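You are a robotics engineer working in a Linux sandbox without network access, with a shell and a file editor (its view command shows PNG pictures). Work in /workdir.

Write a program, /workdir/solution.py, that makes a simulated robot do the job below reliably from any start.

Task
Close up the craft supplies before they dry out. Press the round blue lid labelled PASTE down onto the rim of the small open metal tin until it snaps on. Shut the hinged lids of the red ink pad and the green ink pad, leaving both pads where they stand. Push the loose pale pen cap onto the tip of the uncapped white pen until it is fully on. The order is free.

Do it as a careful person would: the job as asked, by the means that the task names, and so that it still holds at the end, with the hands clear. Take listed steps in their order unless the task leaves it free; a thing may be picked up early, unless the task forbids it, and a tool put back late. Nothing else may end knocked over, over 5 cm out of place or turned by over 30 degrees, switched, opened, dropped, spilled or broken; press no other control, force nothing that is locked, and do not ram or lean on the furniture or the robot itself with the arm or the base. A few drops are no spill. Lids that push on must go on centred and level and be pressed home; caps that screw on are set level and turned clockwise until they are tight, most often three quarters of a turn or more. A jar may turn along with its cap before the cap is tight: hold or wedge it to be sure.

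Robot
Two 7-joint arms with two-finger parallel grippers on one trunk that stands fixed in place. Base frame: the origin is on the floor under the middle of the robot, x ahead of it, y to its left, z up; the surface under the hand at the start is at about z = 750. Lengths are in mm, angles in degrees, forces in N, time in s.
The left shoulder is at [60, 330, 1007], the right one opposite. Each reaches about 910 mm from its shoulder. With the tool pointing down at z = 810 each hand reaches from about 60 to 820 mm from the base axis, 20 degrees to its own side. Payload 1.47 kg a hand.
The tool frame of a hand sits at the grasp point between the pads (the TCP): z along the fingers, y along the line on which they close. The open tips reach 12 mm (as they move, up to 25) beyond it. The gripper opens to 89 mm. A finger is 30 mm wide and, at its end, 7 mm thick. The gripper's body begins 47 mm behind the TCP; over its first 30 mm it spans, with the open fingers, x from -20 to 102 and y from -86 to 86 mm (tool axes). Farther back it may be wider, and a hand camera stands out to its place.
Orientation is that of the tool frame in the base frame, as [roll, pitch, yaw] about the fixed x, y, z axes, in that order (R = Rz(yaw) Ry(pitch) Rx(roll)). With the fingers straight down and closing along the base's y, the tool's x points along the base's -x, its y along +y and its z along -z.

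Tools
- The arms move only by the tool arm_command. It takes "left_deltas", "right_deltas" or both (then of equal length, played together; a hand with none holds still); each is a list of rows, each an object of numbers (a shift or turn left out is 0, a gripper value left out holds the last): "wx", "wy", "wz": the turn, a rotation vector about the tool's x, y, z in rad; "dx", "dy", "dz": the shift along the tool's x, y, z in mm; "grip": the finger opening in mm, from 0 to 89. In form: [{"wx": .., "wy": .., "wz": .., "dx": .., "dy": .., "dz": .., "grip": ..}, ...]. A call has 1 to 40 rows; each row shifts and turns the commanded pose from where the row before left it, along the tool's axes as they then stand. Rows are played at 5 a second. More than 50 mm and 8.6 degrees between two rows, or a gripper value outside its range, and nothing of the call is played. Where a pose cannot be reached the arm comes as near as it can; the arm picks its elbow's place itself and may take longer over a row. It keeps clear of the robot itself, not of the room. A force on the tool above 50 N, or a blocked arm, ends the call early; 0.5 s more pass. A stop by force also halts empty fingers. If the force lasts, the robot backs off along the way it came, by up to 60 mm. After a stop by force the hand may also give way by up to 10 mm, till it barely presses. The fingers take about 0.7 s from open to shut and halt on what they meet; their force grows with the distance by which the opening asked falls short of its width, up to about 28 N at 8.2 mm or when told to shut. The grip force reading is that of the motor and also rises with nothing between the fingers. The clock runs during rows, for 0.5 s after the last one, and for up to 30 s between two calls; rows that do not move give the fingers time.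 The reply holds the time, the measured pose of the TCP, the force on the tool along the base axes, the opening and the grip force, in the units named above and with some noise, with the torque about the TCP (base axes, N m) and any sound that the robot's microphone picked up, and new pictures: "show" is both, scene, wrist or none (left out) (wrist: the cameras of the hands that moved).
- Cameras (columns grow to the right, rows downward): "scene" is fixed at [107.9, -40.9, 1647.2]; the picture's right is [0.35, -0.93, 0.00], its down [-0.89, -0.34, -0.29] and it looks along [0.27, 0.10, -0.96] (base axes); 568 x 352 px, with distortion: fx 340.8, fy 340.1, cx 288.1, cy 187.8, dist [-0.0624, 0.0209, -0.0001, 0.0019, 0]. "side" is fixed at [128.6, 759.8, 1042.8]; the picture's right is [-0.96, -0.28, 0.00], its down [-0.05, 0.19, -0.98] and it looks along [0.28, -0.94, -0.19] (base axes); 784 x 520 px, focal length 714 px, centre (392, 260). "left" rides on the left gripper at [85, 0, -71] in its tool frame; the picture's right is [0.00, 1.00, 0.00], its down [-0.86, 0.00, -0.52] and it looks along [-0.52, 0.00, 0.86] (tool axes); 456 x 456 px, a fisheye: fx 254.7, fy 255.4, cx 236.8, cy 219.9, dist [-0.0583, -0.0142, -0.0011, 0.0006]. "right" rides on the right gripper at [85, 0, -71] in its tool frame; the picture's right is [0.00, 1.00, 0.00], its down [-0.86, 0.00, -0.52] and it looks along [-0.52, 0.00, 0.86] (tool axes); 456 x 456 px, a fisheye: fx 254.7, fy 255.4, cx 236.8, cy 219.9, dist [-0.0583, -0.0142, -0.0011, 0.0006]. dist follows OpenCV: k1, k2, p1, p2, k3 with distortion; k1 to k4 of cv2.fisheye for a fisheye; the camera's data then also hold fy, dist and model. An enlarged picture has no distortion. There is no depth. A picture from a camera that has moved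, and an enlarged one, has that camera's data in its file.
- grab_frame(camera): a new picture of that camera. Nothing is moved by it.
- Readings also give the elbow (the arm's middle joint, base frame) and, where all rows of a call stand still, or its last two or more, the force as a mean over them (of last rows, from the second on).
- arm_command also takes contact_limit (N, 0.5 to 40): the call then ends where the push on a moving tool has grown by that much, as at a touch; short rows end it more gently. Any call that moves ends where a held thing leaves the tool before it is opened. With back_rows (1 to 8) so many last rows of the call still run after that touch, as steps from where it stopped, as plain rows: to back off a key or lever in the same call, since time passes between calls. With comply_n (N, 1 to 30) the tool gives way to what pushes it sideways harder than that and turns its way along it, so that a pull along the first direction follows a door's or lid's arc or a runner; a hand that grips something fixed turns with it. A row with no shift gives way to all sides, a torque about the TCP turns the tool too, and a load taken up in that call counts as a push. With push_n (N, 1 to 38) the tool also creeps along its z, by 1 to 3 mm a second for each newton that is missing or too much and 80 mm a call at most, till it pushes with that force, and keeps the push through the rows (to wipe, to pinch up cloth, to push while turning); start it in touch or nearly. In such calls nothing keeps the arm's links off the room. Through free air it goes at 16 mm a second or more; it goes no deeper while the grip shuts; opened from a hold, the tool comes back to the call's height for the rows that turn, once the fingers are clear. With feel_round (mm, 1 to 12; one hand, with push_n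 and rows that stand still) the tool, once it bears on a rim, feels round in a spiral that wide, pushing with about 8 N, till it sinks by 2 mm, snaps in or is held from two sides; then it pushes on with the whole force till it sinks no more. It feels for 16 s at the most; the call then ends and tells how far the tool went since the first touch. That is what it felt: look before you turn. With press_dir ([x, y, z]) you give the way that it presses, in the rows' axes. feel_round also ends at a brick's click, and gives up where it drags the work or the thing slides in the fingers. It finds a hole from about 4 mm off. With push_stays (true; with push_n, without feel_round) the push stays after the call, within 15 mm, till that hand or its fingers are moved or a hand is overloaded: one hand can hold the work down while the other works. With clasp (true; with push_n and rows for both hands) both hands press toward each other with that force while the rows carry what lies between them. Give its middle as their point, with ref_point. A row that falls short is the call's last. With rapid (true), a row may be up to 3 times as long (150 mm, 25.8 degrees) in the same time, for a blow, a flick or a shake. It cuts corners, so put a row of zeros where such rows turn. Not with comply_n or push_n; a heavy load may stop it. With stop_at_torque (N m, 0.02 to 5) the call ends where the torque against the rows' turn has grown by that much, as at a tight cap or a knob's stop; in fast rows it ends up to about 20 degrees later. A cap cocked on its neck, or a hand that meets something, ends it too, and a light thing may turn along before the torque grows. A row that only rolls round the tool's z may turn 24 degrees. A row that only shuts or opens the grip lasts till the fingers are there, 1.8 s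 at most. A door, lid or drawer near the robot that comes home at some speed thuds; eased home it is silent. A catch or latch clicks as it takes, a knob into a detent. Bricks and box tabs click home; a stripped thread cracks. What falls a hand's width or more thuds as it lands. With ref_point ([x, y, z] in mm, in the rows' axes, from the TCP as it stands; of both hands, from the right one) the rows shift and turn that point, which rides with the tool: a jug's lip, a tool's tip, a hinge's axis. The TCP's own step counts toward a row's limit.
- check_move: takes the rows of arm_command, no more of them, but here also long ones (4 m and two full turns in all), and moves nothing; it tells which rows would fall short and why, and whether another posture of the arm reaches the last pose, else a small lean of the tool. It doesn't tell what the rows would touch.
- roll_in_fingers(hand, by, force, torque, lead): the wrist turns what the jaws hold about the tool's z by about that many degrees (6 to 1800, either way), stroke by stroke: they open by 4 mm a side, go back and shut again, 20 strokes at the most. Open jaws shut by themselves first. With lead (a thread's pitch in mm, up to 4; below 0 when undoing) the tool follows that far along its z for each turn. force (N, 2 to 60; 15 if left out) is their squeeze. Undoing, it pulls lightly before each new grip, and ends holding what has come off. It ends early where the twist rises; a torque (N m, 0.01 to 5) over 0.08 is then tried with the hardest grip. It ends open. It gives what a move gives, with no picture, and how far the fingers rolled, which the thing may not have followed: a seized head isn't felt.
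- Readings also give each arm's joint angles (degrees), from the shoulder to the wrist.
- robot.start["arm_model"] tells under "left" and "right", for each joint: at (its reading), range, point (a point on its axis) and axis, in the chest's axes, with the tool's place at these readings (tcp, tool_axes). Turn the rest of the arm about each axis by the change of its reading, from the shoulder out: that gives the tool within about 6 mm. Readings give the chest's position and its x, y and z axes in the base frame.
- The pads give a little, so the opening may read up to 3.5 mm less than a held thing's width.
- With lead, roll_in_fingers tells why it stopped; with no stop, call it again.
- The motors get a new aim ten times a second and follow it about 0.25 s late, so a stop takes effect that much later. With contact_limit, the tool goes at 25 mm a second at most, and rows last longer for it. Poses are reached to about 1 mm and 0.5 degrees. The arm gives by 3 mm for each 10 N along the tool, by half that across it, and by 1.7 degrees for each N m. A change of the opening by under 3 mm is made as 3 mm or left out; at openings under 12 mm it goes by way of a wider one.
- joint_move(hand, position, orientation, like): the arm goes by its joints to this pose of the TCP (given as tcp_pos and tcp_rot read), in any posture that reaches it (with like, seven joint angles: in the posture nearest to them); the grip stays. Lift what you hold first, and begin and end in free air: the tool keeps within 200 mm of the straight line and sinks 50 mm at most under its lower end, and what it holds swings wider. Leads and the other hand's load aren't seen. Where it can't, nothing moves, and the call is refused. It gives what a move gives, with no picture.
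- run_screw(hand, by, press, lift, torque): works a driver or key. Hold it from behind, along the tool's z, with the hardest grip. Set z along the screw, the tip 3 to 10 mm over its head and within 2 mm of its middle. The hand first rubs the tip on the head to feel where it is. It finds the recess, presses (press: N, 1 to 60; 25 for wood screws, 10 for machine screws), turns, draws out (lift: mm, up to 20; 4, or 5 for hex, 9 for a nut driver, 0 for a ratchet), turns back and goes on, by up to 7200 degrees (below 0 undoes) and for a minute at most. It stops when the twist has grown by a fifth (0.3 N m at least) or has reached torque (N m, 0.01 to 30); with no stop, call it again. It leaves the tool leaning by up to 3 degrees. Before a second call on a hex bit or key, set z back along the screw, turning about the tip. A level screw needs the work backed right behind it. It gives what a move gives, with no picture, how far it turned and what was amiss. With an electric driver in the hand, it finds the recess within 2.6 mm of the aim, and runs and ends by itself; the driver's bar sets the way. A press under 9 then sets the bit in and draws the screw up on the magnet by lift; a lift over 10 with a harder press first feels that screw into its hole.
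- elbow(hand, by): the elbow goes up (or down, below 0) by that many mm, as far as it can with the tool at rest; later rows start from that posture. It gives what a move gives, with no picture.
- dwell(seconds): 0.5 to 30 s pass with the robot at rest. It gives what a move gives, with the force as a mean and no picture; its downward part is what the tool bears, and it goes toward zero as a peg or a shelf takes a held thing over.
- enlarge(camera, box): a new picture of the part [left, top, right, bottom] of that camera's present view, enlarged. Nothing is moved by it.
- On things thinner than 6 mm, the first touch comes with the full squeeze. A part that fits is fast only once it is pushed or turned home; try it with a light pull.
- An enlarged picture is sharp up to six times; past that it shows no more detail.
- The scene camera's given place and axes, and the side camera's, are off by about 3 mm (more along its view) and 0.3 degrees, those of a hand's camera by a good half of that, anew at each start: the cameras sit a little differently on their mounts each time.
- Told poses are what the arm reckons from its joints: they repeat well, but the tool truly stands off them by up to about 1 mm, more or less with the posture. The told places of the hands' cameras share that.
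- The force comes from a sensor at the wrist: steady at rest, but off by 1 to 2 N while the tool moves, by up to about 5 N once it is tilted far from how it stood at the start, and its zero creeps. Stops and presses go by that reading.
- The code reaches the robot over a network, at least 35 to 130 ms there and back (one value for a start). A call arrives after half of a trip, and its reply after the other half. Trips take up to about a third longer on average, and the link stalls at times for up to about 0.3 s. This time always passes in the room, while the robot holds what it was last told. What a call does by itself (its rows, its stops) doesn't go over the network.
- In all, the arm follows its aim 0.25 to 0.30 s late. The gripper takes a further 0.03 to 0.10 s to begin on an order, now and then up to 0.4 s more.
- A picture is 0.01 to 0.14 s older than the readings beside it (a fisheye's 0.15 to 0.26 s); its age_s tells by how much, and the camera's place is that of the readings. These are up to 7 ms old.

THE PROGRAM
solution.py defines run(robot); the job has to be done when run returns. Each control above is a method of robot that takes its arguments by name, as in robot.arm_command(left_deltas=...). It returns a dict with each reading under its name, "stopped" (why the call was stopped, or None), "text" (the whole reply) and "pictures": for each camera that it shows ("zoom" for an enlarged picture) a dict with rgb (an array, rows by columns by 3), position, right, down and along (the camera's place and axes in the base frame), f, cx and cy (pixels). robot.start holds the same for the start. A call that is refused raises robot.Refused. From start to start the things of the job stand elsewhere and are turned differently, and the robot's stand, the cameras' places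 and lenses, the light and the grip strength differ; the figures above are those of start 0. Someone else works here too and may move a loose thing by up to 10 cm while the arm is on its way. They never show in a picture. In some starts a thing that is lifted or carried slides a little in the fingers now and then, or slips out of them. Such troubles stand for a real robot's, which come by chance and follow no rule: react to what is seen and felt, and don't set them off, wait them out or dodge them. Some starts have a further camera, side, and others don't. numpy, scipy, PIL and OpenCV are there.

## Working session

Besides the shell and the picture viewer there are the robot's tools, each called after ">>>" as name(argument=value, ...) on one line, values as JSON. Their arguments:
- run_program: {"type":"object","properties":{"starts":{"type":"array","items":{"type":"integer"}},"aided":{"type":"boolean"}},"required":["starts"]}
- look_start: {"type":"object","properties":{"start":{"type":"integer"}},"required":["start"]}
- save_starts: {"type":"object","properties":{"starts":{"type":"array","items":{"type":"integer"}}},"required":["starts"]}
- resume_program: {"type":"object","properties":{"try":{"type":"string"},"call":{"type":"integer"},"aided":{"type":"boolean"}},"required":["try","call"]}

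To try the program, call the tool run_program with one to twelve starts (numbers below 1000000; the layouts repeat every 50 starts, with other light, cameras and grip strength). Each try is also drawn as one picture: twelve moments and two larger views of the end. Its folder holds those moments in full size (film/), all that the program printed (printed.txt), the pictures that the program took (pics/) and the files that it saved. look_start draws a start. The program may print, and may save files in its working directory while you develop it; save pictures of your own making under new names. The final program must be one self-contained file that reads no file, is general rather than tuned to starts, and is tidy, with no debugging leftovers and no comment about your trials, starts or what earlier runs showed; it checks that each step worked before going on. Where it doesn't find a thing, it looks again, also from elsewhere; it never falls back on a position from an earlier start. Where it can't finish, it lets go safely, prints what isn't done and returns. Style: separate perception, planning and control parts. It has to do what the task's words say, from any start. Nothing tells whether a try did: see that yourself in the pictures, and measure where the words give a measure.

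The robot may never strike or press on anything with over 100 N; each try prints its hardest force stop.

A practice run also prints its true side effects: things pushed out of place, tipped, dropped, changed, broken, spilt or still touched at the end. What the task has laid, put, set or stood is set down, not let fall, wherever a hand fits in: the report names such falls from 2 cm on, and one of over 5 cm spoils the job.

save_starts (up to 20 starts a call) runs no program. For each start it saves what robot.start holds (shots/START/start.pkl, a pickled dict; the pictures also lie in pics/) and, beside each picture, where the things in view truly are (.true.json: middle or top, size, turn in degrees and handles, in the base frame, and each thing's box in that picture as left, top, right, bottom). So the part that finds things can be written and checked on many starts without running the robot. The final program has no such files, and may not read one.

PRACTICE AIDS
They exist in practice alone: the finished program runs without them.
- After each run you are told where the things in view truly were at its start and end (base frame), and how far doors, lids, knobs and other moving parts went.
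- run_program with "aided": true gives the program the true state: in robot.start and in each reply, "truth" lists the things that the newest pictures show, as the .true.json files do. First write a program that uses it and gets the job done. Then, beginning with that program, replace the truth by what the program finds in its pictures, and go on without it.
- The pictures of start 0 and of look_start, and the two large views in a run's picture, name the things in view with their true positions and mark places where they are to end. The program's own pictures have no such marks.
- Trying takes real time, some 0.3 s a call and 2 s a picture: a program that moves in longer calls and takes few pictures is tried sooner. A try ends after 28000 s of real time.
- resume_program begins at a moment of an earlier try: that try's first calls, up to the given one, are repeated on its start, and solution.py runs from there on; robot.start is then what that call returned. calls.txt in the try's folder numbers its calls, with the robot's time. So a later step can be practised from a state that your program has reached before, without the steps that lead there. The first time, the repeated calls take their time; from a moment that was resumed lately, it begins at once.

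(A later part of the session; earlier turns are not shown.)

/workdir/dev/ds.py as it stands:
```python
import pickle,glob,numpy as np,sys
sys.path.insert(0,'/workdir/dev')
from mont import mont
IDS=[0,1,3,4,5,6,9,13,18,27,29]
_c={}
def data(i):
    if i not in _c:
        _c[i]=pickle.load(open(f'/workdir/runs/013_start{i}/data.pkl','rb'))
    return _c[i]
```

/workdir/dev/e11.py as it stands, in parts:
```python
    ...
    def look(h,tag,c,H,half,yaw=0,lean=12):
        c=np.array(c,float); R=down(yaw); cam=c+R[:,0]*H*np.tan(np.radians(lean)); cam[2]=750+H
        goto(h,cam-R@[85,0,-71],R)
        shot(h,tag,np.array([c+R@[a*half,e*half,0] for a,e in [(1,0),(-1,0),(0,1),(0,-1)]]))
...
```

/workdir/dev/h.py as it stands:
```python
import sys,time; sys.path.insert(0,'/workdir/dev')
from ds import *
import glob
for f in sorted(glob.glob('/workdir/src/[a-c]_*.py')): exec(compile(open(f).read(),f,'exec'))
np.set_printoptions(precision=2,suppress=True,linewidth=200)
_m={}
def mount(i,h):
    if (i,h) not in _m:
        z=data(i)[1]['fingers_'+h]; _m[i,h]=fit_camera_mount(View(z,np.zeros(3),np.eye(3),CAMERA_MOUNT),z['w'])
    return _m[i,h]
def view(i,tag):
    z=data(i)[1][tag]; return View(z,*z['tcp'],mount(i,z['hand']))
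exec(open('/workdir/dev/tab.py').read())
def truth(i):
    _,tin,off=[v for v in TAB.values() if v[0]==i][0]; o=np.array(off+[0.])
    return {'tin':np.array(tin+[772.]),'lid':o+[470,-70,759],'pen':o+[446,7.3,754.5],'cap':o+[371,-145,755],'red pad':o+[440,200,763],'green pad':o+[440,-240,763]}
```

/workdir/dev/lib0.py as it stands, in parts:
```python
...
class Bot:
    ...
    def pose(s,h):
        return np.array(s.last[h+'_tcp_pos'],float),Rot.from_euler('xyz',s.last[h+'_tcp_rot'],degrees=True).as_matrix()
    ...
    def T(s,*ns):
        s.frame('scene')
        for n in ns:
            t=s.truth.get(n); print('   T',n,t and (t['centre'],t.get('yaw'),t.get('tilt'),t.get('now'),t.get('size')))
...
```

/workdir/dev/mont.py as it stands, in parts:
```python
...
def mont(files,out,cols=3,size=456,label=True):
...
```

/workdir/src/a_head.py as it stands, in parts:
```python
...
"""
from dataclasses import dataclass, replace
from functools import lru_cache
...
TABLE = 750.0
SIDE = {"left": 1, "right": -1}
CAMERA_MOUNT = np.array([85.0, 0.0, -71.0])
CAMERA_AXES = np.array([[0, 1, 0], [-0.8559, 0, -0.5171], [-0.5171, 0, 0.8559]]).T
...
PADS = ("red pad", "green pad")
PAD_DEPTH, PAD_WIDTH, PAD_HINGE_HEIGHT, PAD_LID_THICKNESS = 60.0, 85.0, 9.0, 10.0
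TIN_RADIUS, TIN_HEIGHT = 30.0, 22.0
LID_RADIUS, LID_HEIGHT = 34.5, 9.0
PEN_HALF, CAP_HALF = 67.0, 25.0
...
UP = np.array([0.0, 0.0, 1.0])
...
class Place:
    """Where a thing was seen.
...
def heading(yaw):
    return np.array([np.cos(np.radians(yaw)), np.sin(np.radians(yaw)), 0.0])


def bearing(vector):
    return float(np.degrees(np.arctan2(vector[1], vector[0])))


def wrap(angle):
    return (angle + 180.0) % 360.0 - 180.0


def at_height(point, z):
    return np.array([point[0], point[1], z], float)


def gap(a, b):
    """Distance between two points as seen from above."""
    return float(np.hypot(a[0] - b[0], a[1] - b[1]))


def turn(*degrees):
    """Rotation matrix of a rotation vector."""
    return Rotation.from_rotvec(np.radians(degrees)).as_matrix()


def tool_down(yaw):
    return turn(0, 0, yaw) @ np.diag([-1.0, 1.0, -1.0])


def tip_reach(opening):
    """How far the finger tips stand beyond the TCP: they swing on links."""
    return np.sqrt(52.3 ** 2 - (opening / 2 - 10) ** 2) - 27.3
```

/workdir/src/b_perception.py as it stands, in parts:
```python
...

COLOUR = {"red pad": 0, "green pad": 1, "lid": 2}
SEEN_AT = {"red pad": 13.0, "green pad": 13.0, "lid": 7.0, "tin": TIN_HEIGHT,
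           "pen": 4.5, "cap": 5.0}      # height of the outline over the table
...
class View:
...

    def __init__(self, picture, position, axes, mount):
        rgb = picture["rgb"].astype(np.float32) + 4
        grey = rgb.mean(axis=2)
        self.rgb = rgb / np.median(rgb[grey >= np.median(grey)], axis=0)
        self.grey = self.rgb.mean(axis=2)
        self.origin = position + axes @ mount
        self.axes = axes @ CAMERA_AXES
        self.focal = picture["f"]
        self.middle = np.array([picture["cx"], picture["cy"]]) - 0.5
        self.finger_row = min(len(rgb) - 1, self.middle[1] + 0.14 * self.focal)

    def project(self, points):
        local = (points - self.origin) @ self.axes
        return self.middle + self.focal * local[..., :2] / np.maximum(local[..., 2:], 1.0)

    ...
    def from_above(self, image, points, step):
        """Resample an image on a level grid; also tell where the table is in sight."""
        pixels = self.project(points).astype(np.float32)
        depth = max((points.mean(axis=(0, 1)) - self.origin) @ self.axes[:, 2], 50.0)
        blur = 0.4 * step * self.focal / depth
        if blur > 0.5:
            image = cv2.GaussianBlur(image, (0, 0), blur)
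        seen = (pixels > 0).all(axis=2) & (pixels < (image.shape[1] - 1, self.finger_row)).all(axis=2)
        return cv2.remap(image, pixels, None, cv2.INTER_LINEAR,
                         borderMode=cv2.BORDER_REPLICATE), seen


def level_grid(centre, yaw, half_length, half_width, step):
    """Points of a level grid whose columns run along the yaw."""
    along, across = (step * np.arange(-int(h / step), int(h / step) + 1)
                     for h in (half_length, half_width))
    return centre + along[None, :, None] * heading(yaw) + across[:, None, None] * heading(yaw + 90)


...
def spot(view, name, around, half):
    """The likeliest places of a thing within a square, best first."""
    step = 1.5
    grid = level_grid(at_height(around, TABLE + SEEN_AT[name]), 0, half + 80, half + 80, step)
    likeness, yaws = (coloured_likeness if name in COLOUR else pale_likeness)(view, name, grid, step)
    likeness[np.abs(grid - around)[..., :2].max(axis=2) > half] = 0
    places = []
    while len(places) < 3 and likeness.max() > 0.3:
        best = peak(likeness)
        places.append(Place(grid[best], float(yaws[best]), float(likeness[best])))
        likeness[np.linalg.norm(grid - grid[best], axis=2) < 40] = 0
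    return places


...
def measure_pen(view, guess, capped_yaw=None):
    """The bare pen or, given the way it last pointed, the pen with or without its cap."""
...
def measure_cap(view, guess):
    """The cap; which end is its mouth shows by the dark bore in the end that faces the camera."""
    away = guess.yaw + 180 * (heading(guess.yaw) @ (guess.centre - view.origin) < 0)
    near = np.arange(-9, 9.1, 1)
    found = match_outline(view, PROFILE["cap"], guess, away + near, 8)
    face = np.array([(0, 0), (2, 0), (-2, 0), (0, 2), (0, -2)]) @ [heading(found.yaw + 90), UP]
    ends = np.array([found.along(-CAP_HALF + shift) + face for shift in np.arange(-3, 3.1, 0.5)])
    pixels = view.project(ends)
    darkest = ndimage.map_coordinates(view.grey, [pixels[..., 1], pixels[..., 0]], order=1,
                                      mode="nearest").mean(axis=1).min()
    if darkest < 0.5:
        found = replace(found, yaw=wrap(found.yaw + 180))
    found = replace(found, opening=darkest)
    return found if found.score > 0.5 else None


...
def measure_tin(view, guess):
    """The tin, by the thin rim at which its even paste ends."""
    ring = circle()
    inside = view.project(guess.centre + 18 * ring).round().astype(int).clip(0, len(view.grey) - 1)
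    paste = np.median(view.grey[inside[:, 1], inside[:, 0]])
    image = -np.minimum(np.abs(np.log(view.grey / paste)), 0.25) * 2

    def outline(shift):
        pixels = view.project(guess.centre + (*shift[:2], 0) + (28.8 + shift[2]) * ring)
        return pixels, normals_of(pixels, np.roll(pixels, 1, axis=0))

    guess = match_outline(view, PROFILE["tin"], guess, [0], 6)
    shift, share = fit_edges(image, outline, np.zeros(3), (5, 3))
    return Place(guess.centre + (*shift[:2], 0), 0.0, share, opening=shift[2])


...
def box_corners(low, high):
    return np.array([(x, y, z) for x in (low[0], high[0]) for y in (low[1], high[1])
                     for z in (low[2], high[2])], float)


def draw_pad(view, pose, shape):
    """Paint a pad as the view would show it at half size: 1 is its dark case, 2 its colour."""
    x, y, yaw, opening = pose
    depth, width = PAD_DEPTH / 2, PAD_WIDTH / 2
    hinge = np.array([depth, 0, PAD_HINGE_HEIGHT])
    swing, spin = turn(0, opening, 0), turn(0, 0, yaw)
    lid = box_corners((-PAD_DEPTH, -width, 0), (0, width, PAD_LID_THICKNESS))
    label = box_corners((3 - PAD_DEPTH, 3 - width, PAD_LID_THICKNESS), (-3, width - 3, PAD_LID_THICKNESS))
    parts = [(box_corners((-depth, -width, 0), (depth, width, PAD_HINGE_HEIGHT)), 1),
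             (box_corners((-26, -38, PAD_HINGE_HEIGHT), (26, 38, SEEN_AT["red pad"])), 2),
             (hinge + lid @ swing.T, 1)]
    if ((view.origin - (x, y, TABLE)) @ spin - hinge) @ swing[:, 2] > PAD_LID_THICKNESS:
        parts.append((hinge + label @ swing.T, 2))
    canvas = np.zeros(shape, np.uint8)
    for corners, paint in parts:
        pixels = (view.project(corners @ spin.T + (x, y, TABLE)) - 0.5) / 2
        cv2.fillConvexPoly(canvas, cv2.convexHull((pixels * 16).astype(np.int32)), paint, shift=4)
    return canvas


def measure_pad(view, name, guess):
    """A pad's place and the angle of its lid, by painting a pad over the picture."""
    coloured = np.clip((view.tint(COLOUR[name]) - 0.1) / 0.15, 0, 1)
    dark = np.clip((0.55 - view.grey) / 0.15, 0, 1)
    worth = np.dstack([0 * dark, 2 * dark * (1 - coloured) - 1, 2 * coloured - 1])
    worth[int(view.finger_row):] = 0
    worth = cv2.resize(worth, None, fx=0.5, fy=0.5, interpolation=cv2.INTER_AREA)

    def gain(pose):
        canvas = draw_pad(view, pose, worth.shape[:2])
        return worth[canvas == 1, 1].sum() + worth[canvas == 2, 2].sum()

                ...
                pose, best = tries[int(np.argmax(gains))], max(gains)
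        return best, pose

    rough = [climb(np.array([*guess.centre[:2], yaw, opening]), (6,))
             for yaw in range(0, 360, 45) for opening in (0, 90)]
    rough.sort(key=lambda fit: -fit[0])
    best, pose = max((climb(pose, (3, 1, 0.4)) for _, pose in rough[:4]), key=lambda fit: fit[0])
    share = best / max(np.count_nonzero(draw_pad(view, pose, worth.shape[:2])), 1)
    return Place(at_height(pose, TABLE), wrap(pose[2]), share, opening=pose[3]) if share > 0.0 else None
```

```bash
cd /workdir; python3 - <<'E'
import re
p='src/b_perception.py'; s=open(p).read()
def rep(a,b):
    global s
    assert s.count(a)==1,(a,s.count(a)); s=s.replace(a,b)
rep('''    def __init__(self, picture, position, axes, mount):''','''    def __init__(self, picture, position, axes, mount, opening):''')
rep('''        self.finger_row = min(len(rgb) - 1, self.middle[1] + 0.14 * self.focal)
''','''        rows, columns = (np.indices(grey.shape) - self.middle[::-1, None, None]) / self.focal
        tips = (np.array([15, 0, tip_reach(opening)]) - mount) @ CAMERA_AXES
        between_fingers = (np.abs(columns) < (opening / 2 - 5) / 125) & (rows < 0.55)
        self.clear = (rows < tips[1] / tips[2] - 0.015) | between_fingers
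''')
rep('''        seen = (pixels > 0).all(axis=2) & (pixels < (image.shape[1] - 1, self.finger_row)).all(axis=2)
''','''        seen = cv2.remap(self.clear.astype(np.uint8), pixels, None, cv2.INTER_NEAREST) > 0
''')
rep('''    grid = level_grid(at_height(around, TABLE + SEEN_AT[name]), 0, half + 80, half + 80, step)
''','''    grid = level_grid(around, 0, half + 80, half + 80, step)
''')
rep('''    found = replace(found, opening=darkest)
''','')
rep('''    return Place(guess.centre + (*shift[:2], 0), 0.0, share, opening=shift[2])''','''    found = Place(guess.centre + (*shift[:2], 0), 0.0, share)
    return found if share > 0.6 and abs(shift[2]) < 1.2 else None''')
i=s.index('def draw_pad'); j=s.index('    def gain(pose)')
s=s[:i]+'''def draw_pad(view, pose, shape):
    """Paint a pad as the view would show it at half size: 1 case, 2 felt, 3 label."""
    x, y, yaw, opening = pose
    depth, width = PAD_DEPTH / 2, PAD_WIDTH / 2
    hinge = np.array([depth, 0, PAD_HINGE_HEIGHT])
    swing, spin = turn(0, opening, 0), turn(0, 0, yaw)
    lid = box_corners((-PAD_DEPTH, -width, 0), (0, width, PAD_LID_THICKNESS))
    parts = [box_corners((-depth, -width, 0), (depth, width, PAD_HINGE_HEIGHT)),
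             box_corners((-23, -35, PAD_HINGE_HEIGHT), (23, 35, SEEN_AT["red pad"])),
             hinge + lid @ swing.T]
    if ((view.origin - (x, y, TABLE)) @ spin - hinge) @ swing[:, 2] > PAD_LID_THICKNESS:
        parts.append(parts[2][1::2])
    canvas = np.zeros(shape, np.uint8)
    for corners, paint in zip(parts, (1, 2, 1, 3)):
        pixels = (view.project(corners @ spin.T + (x, y, TABLE)) - 0.5) / 2
        cv2.fillConvexPoly(canvas, cv2.convexHull((pixels * 16).astype(np.int32)), paint, shift=4)
    return canvas


def measure_pad(view, name, guess):
    """A pad's place and the angle of its lid, by painting a pad over the picture."""
    tint = view.tint(COLOUR[name])
    felt, label = np.clip((tint - 0.1) / 0.15, 0, 1), np.clip((tint - 0.03) / 0.08, 0, 1)
    case = np.clip((0.55 - view.grey) / 0.15, 0, 1) * (1 - felt)
    worth = np.dstack([0 * case, 2 * case - 1, 2 * felt - 1, 1.9 * label - 1]) * view.clear[..., None]
    worth = cv2.resize(worth, None, fx=0.5, fy=0.5, interpolation=cv2.INTER_AREA)

'''+s[j:]
rep('''        return worth[canvas == 1, 1].sum() + worth[canvas == 2, 2].sum()''','''        return np.take_along_axis(worth, canvas[..., None], axis=2).sum()''')
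rep('''    return Place(at_height(pose, TABLE), wrap(pose[2]), share, opening=pose[3]) if share > 0.0 else None''',
'''    found = Place(at_height(pose, guess.centre[2]), wrap(pose[2]), share, opening=pose[3])
    return found if share > 0.45 else None


def measure(view, name, expected, capped_yaw=None):
    """The exact place of a thing that a close view shows near where it is expected, or None."""
    for guess in spot(view, name, expected, 45)[:2]:
        if name in PADS:
            found = measure_pad(view, name, guess)
        elif name == "pen":
            found = measure_pen(view, guess, capped_yaw)
        else:
            found = {"lid": measure_lid, "tin": measure_tin, "cap": measure_cap}[name](view, guess)
        if found:
            return found
    return None


def find_clutter(view, grid, step):
    """Where the table isn't bare: edges, colours and dark patches; and where it is in sight."""
    logs, seen = view.from_above(np.log(view.rgb), grid, step)
    logs = cv2.GaussianBlur(logs, (0, 0), 0.7)
    shade = logs.mean(axis=2)
    bend = np.abs(cv2.GaussianBlur(shade, (0, 0), 5 / step) - shade)
    return (bend > 0.035) | (logs.std(axis=2) > 0.07) | (shade < -0.75), seen''')
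open(p,'w').write(s)
p='src/a_head.py'; s=open(p).read()
rep('60.0, 85.0, 9.0, 10.0','60.0, 84.0, 9.0, 7.5'); rep('LID_HEIGHT = 34.5, 9.0','LID_HEIGHT = 34.0, 9.0')
rep('from dataclasses import','import re\nfrom dataclasses import')
open(p,'w').write(s)
E
sed -i "s/CAMERA_MOUNT),z\['w'\])/CAMERA_MOUNT,z['w']),z['w'])/; s/mount(i,z\['hand'\]))/mount(i,z['hand']),z['w'])/" dev/h.py
cat > src/c_planning.py <<'E'

# --------------------------------------------------------------------------------------
# Planning
# --------------------------------------------------------------------------------------

MAP_STEP = 2.0
MAP = level_grid(np.array([500.0, 0.0, TABLE]), 0, 350, 460, MAP_STEP)
CLUTTER_HEIGHT = 25.0
BODY = {                                # the loose things: half length, radius, height
    "tin": (0, LID_RADIUS, TIN_HEIGHT + 5), "lid": (0, LID_RADIUS, LID_HEIGHT),
    "pen": (PEN_HALF, 5, 10), "cap": (CAP_HALF - 5, 7, 12)}
CLOSE_LOOK = {                          # camera height, its lean, half length, half width
    "red pad": (240, 3, 75, 75), "green pad": (240, 3, 75, 75), "tin": (170, 12, 55, 55),
    "lid": (170, 22, 55, 55), "cap": (165, 27, 42, 35), "pen": (215, 18, 92, 35)}
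WIDE_LOOK = (380, 18, 180, 180)
SURVEY_TILES = [(x, y) for y in (-250, 0, 250) for x in (360, 600)]
TRAVEL_HEIGHT = 930.0
CAP_HOLD = 33.0                         # from the cap's mouth to the TCP that holds it
BACKSTOP = PEN_HALF + 15.0              # from the pen's middle to the TCP that backs it


def shoulder(hand):
    return np.array([60.0, 330.0 * SIDE[hand], 1007.0])


def other(hand):
    return "left" if hand == "right" else "right"


def wrist_roll(hand, point, yaw):
    """The last joint's angle with the tool down and the elbow up."""
    return wrap(SIDE[hand] * (yaw - bearing(point - shoulder(hand))) - 180)


def posture(hand, point, yaw):
    """Joint angles near those of the elbow-up posture for a downward pose."""
    radius = gap(point, shoulder(hand))
    bends = [np.interp(radius, (300, 500, 700), angles)
             for angles in ((-32, 8, 60), (152, 114, 35), (60, 58, 88))]
    return [-SIDE[hand] * bearing(point - shoulder(hand)), bends[0], 0.0, bends[1], 0.0, bends[2],
            np.clip(wrist_roll(hand, point, yaw), -170, 170)]


def strain(hand, point, yaw=None):
    """How awkward a downward pose is for an arm; infinite where it is out of reach."""
    radius = gap(point, shoulder(hand))
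    stretch = np.hypot(radius - 76, point[2] - 760)
    if stretch > 643 or radius < 240:
        return np.inf
    roll = 0 if yaw is None else abs(wrist_roll(hand, point, yaw))
    return (stretch / 50 + max(0, stretch - 580) / 2 + max(0, 340 - radius) / 2
            + roll / 20 + max(0, roll - 140) / 2)


def overhead(hand, point):
    """The point of the travelling height from which a hand comes down to a point."""
    offset = at_height(point - shoulder(hand), 0)
    radius = np.linalg.norm(offset)
    return at_height(shoulder(hand) + offset * np.clip(radius, 300, 640) / radius,
                     max(point[2], TRAVEL_HEIGHT))


def look_position(point, yaw, look):
    height, lean = look[:2]
    camera = point + height * (UP - np.tan(np.radians(lean)) * heading(yaw))
    return camera - tool_down(yaw) @ CAMERA_MOUNT


def easiest_look(point, look, hands, yaws):
    """The hand and yaw that look at a point with the least strain, or None."""
    cost, hand, yaw = min((strain(hand, look_position(point, yaw, look), yaw), hand, yaw)
                          for hand in hands for yaw in yaws)
    return (hand, yaw) if np.isfinite(cost) else None


def easiest_hand(*points):
    """The hand that reaches all these points on the table with the least strain, or None."""
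    cost, hand = min((sum(strain(hand, at_height(point, TABLE + 45)) for point in points), hand)
                     for hand in SIDE)
    return hand if np.isfinite(cost) else None


def off_line(points, start, end):
    """Distances of points from a line piece, as seen from above."""
    line, offsets = (end - start)[:2], (points - start)[..., :2]
    share = np.clip(offsets @ line / max(line @ line, 1e-6), 0, 1)
    return np.linalg.norm(offsets - share[..., None] * line, axis=-1)


def covers(name, place, points, margin=0.0):
    half, radius, _ = BODY[name]
    extra = 2 * CAP_HALF - place.overlap if place.overlap else 0
    return off_line(points, place.along(-half), place.along(half + extra)) < radius + margin


@lru_cache(maxsize=None)
def footprint(*boxes):
    """Points that fill some boxes, each given as (from, to, half width) along a yaw."""
    return np.array([(along, across) for start, end, half in boxes
                     for along in np.linspace(start, end, int((end - start) / 7) + 2)
                     for across in np.linspace(-half, half, int(half / 3.5) + 1)])


class Layout:
    """What stands where on the table, as a map of heights."""

    def __init__(self, clutter, places):
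        self.heights = clutter * CLUTTER_HEIGHT
        for name, place in places.items():
            self.heights = np.maximum(self.heights, covers(name, place, MAP) * BODY[name][2])
        self.room = ndimage.distance_transform_edt(self.heights == 0) * MAP_STEP

    def clearance(self, centre, yaw, boxes):
        points = centre + footprint(*boxes) @ [heading(yaw), heading(yaw + 90)]
        cells = ((points - MAP[0, 0]) / MAP_STEP).round().astype(int)
        return self.room[cells[:, 1].clip(0, len(MAP) - 1), cells[:, 0].clip(0, MAP.shape[1] - 1)].min()

    def highest(self, start, end, radius):
        return self.heights[off_line(MAP, start, end) < radius].max(initial=0.0)


def lid_grip_yaw(layout, hand, centre, look):
    """The yaw at which the open fingers have most room beside the lid and the arm is at ease."""
    def cost(yaw):
        room = layout.clearance(centre, yaw + 90, ((-60, -42, 15), (42, 60, 15)))
        return (4 * max(0, 14 - room) + strain(hand, at_height(centre, TABLE + 45), yaw)
                + min(strain(hand, look_position(centre, yaw, look), yaw), 500) / 2)

    return min(range(-180, 180, 10), key=cost)


def capping_hand(pen):
    """The hand on the side to which the pen points brings the cap."""
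    return "left" if heading(pen.yaw)[1] > 0 else "right"


def suits_capping(layout, pen, margin, slant):
    """Whether both hands can work on the pen where it lies.

    The pen has to point sideways by the slant at least, or one arm is in the other's way.
    """
    worker = capping_hand(pen)
    start = PEN_HALF + 6 + CAP_HOLD
    hands = ((-BACKSTOP - 24, -PEN_HALF, 13), (-PEN_HALF, 40, 4), (40, start + 17, 21))
    return (abs(heading(pen.yaw)[1]) >= np.sin(np.radians(slant))
            and layout.clearance(pen.centre, pen.yaw, hands) >= margin
            and strain(worker, at_height(pen.along(start), TABLE + 45), pen.yaw + 180) < 60
            and strain(other(worker), at_height(pen.along(-BACKSTOP), TABLE + 45), pen.yaw) < 60)


def nearest_place(place, turns, suits):
    """The suitable place that takes the least shifting and turning, or None."""
    shifts = level_grid(np.zeros(3), 0, 200, 200, 10).reshape(-1, 3)
    costs = np.linalg.norm(shifts, axis=1)[:, None] + 1.2 * np.abs(turns)[None, :]
    for shift, angle in zip(*np.unravel_index(np.argsort(costs, axis=None), costs.shape)):
        candidate = replace(place, centre=place.centre + shifts[shift], yaw=wrap(place.yaw + turns[angle]))
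        if suits(candidate):
            return candidate
    return None


def pen_site(layout, pen, slant):
    """The nearest place at which the pen can be laid down and capped."""
    def suits(site):
        return (suits_capping(layout, site, 12, slant) and easiest_hand(pen.centre, site.centre)
                and layout.clearance(site.centre, site.yaw, ((-15, 15, 24),)) >= 6)

    return nearest_place(pen, np.r_[np.arange(-24, 25, 8), np.arange(-150, 151, 60)], suits)


def free_place(layout, name, place, hands):
    """The nearest bare place for a held thing that the given hands all reach."""
    box = (-36, 36, 58) if name == "lid" else (-BODY[name][0] - 10, BODY[name][0] + 10, 24)

    def suits(site):
        return (layout.clearance(site.centre, site.yaw, (box,)) >= 6
                and all(strain(hand, at_height(site.centre, TABLE + 45)) < 25 for hand in hands))

    return nearest_place(place, np.array([0]), suits)


def pad_sweep(pad):
    """TCP points that bring the fingers behind a pad's lid and fold it nearly shut."""
    def tcp(behind, above):
        """From the place of the fingers' leading corner, counted from the hinge."""
        return at_height(pad.along(PAD_DEPTH / 2 + behind + 15), TABLE + PAD_HINGE_HEIGHT + above + 24)

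    def on_lid(angle, radius=48.0, off=PAD_LID_THICKNESS + 2):
        sine, cosine = np.sin(np.radians(angle)), np.cos(np.radians(angle))
        return off * sine - radius * cosine, off * cosine + radius * sine

    edge = on_lid(pad.opening, PAD_DEPTH)
    angles = [angle for angle in (85, 70, 50, 30, 15) if angle < pad.opening + 20]
    first = (max(edge[0], 0) + 16, 38) if pad.opening > 65 else on_lid(angles[0] + 10)
    return [tcp(first[0], PAD_DEPTH + 20), tcp(*first)] + [tcp(*on_lid(angle)) for angle in angles]


def lid_is_seated(lid, tin):
    """Whether the lid sits level over the tin's rim."""
    return (tin is not None and gap(lid.centre, tin.centre) < 4
            and TIN_HEIGHT < lid.centre[2] - TABLE < TIN_HEIGHT + LID_HEIGHT - 2.5
            and tilt(lid.normal) < 5)


def tilt(normal):
    return float(np.degrees(np.arccos(np.clip(normal[2], -1, 1))))

E
cat > /tmp/a.py <<'E'
exec(open('/workdir/dev/h.py').read())
ims=[]
for i in IDS:
    t0=time.time(); T=truth(i); s=''
    for n in PADS:
      for tag in (n.split()[0],'s3' if n[0]=='r' else 's1'):
        a=measure(view(i,tag),n,T[n]); s+='%s y%.0f o%.0f %.2f | '%((a.centre-T[n])[:2].round(),a.yaw,a.opening,a.score) if a else 'None | '
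    a=measure(view(i,'lid'),'lid',T['lid']); s+='%s %s'%(a.centre-T['lid'],np.degrees(a.normal[:2]).round(1))
    a=measure(view(i,'pen'),'pen',T['pen'],-12); s+=' pen %s %.1f %.2f %d'%((a.centre-T['pen'])[:2],a.yaw,a.score,a.overlap)
    print(i,s,'%.1fs'%(time.time()-t0))
    busy=np.ones(MAP.shape[:2]); near=np.full(busy.shape,1e9)
    for tag in ('s0','s1','s2','s3'):
        v=view(i,tag); b,seen=find_clutter(v,MAP,MAP_STEP); d=np.where(seen,off_line(MAP,v.origin,v.origin),1e9); busy=np.where(d<near,b,busy); near=np.minimum(near,d)
    ims.append(cv2.cvtColor((255-busy.T*200).astype('u1'),cv2.COLOR_GRAY2BGR))
mont(ims[:8],'/tmp/m.png',4,400)
E
python3 /tmp/a.py
```

```text
0 [1. 0.] y-0 o94 0.92 | [1. 0.] y-0 o94 0.83 | [ 2. -0.] y0 o93 0.88 | [0. 1.] y0 o95 0.65 | [ 0.54 -0.72 -0.4 ] [ 1.  -0.4] pen [-1.19 -0.09] -11.4 0.74 0 8.1s
1 [ 0. -0.] y0 o94 0.93 | [-0. -1.] y0 o111 0.78 | [ 0. -0.] y0 o94 0.89 | [ 0. -0.] y0 o96 0.70 | [-0.62 -0.77 -0.73] [-1.1 -0.1] pen [-0.97 -0.28] -11.6 0.77 0 7.4s
3 [ 5. -0.] y-1 o90 0.54 | [1. 1.] y0 o105 0.74 | [2. 0.] y0 o93 0.90 | [2. 0.] y0 o95 0.68 | [ 0.84 -0.13 -0.58] [-1.7 -0.2] pen [0.13 0.58] -11.4 0.71 0 7.1s
4 [ 6. -0.] y0 o90 0.57 | [1. 0.] y0 o111 0.77 | [6. 0.] y0 o90 0.47 | [0. 0.] y0 o96 0.75 | [ 0.19 -0.15 -1.06] [-1.1 -0.1] pen [-1.35  0.51] -11.6 0.68 0 6.8s
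5 [0. 0.] y0 o95 0.87 | [ 3. -1.] y0 o94 0.86 | [2. 0.] y0 o94 0.92 | [1. 0.] y0 o95 0.64 | [ 0.98  0.04 -0.54] [-1.8 -0.2] pen [-0.61  0.74] -11.8 0.80 0 7.3s
6 [1. 1.] y0 o94 0.93 | [0. 1.] y0 o118 0.77 | None | [0. 0.] y-0 o96 0.68 | [ 0.05  0.66 -0.26] [-1.8 -0.3] pen [0.76 1.  ] -11.6 0.77 0 6.2s
9 [1. 0.] y-0 o95 0.91 | [-1. -1.] y0 o99 0.83 | [2. 1.] y0 o93 0.91 | [2. 3.] y1 o93 0.76 | [0.91 0.67 0.34] [-1.6 -0.5] pen [-0.02  0.92] -11.4 0.71 0 6.0s
13 [5. 0.] y0 o90 0.59 | [ 2. -2.] y0 o94 0.80 | [2. 0.] y1 o93 0.89 | [ 0. -1.] y0 o98 0.51 | [ 0.02  0.2  -1.49] [-2.3 -0. ] pen [-1.23  1.41] -11.2 0.72 0 6.8s
18 [0. 0.] y0 o95 0.92 | [-0.  0.] y0 o114 0.79 | None | [0. 1.] y0 o96 0.68 | [-0.15 -0.35 -1.56] [-1.3 -0. ] pen [-1.44 -0.04] -11.4 0.76 0 7.2s
27 [1. 0.] y0 o94 0.92 | [2. 1.] y0 o93 0.79 | [-11.  -0.] y0 o105 0.46 | [1. 1.] y0 o96 0.62 | [-0.13 -0.4  -2.18] [-1.5 -0.1] pen [-1.94 -0.32] -11.8 0.71 0 8.6s
29 [1. 0.] y-0 o95 0.91 | [2. 0.] y0 o116 0.76 | [ 2. -1.] y0 o93 0.87 | [-0. -1.] y-0 o96 0.62 | [ 0.6  -0.68 -1.07] [-2.2  0.1] pen [-0.95 -0.15] -11.8 0.71 0 7.6s
```

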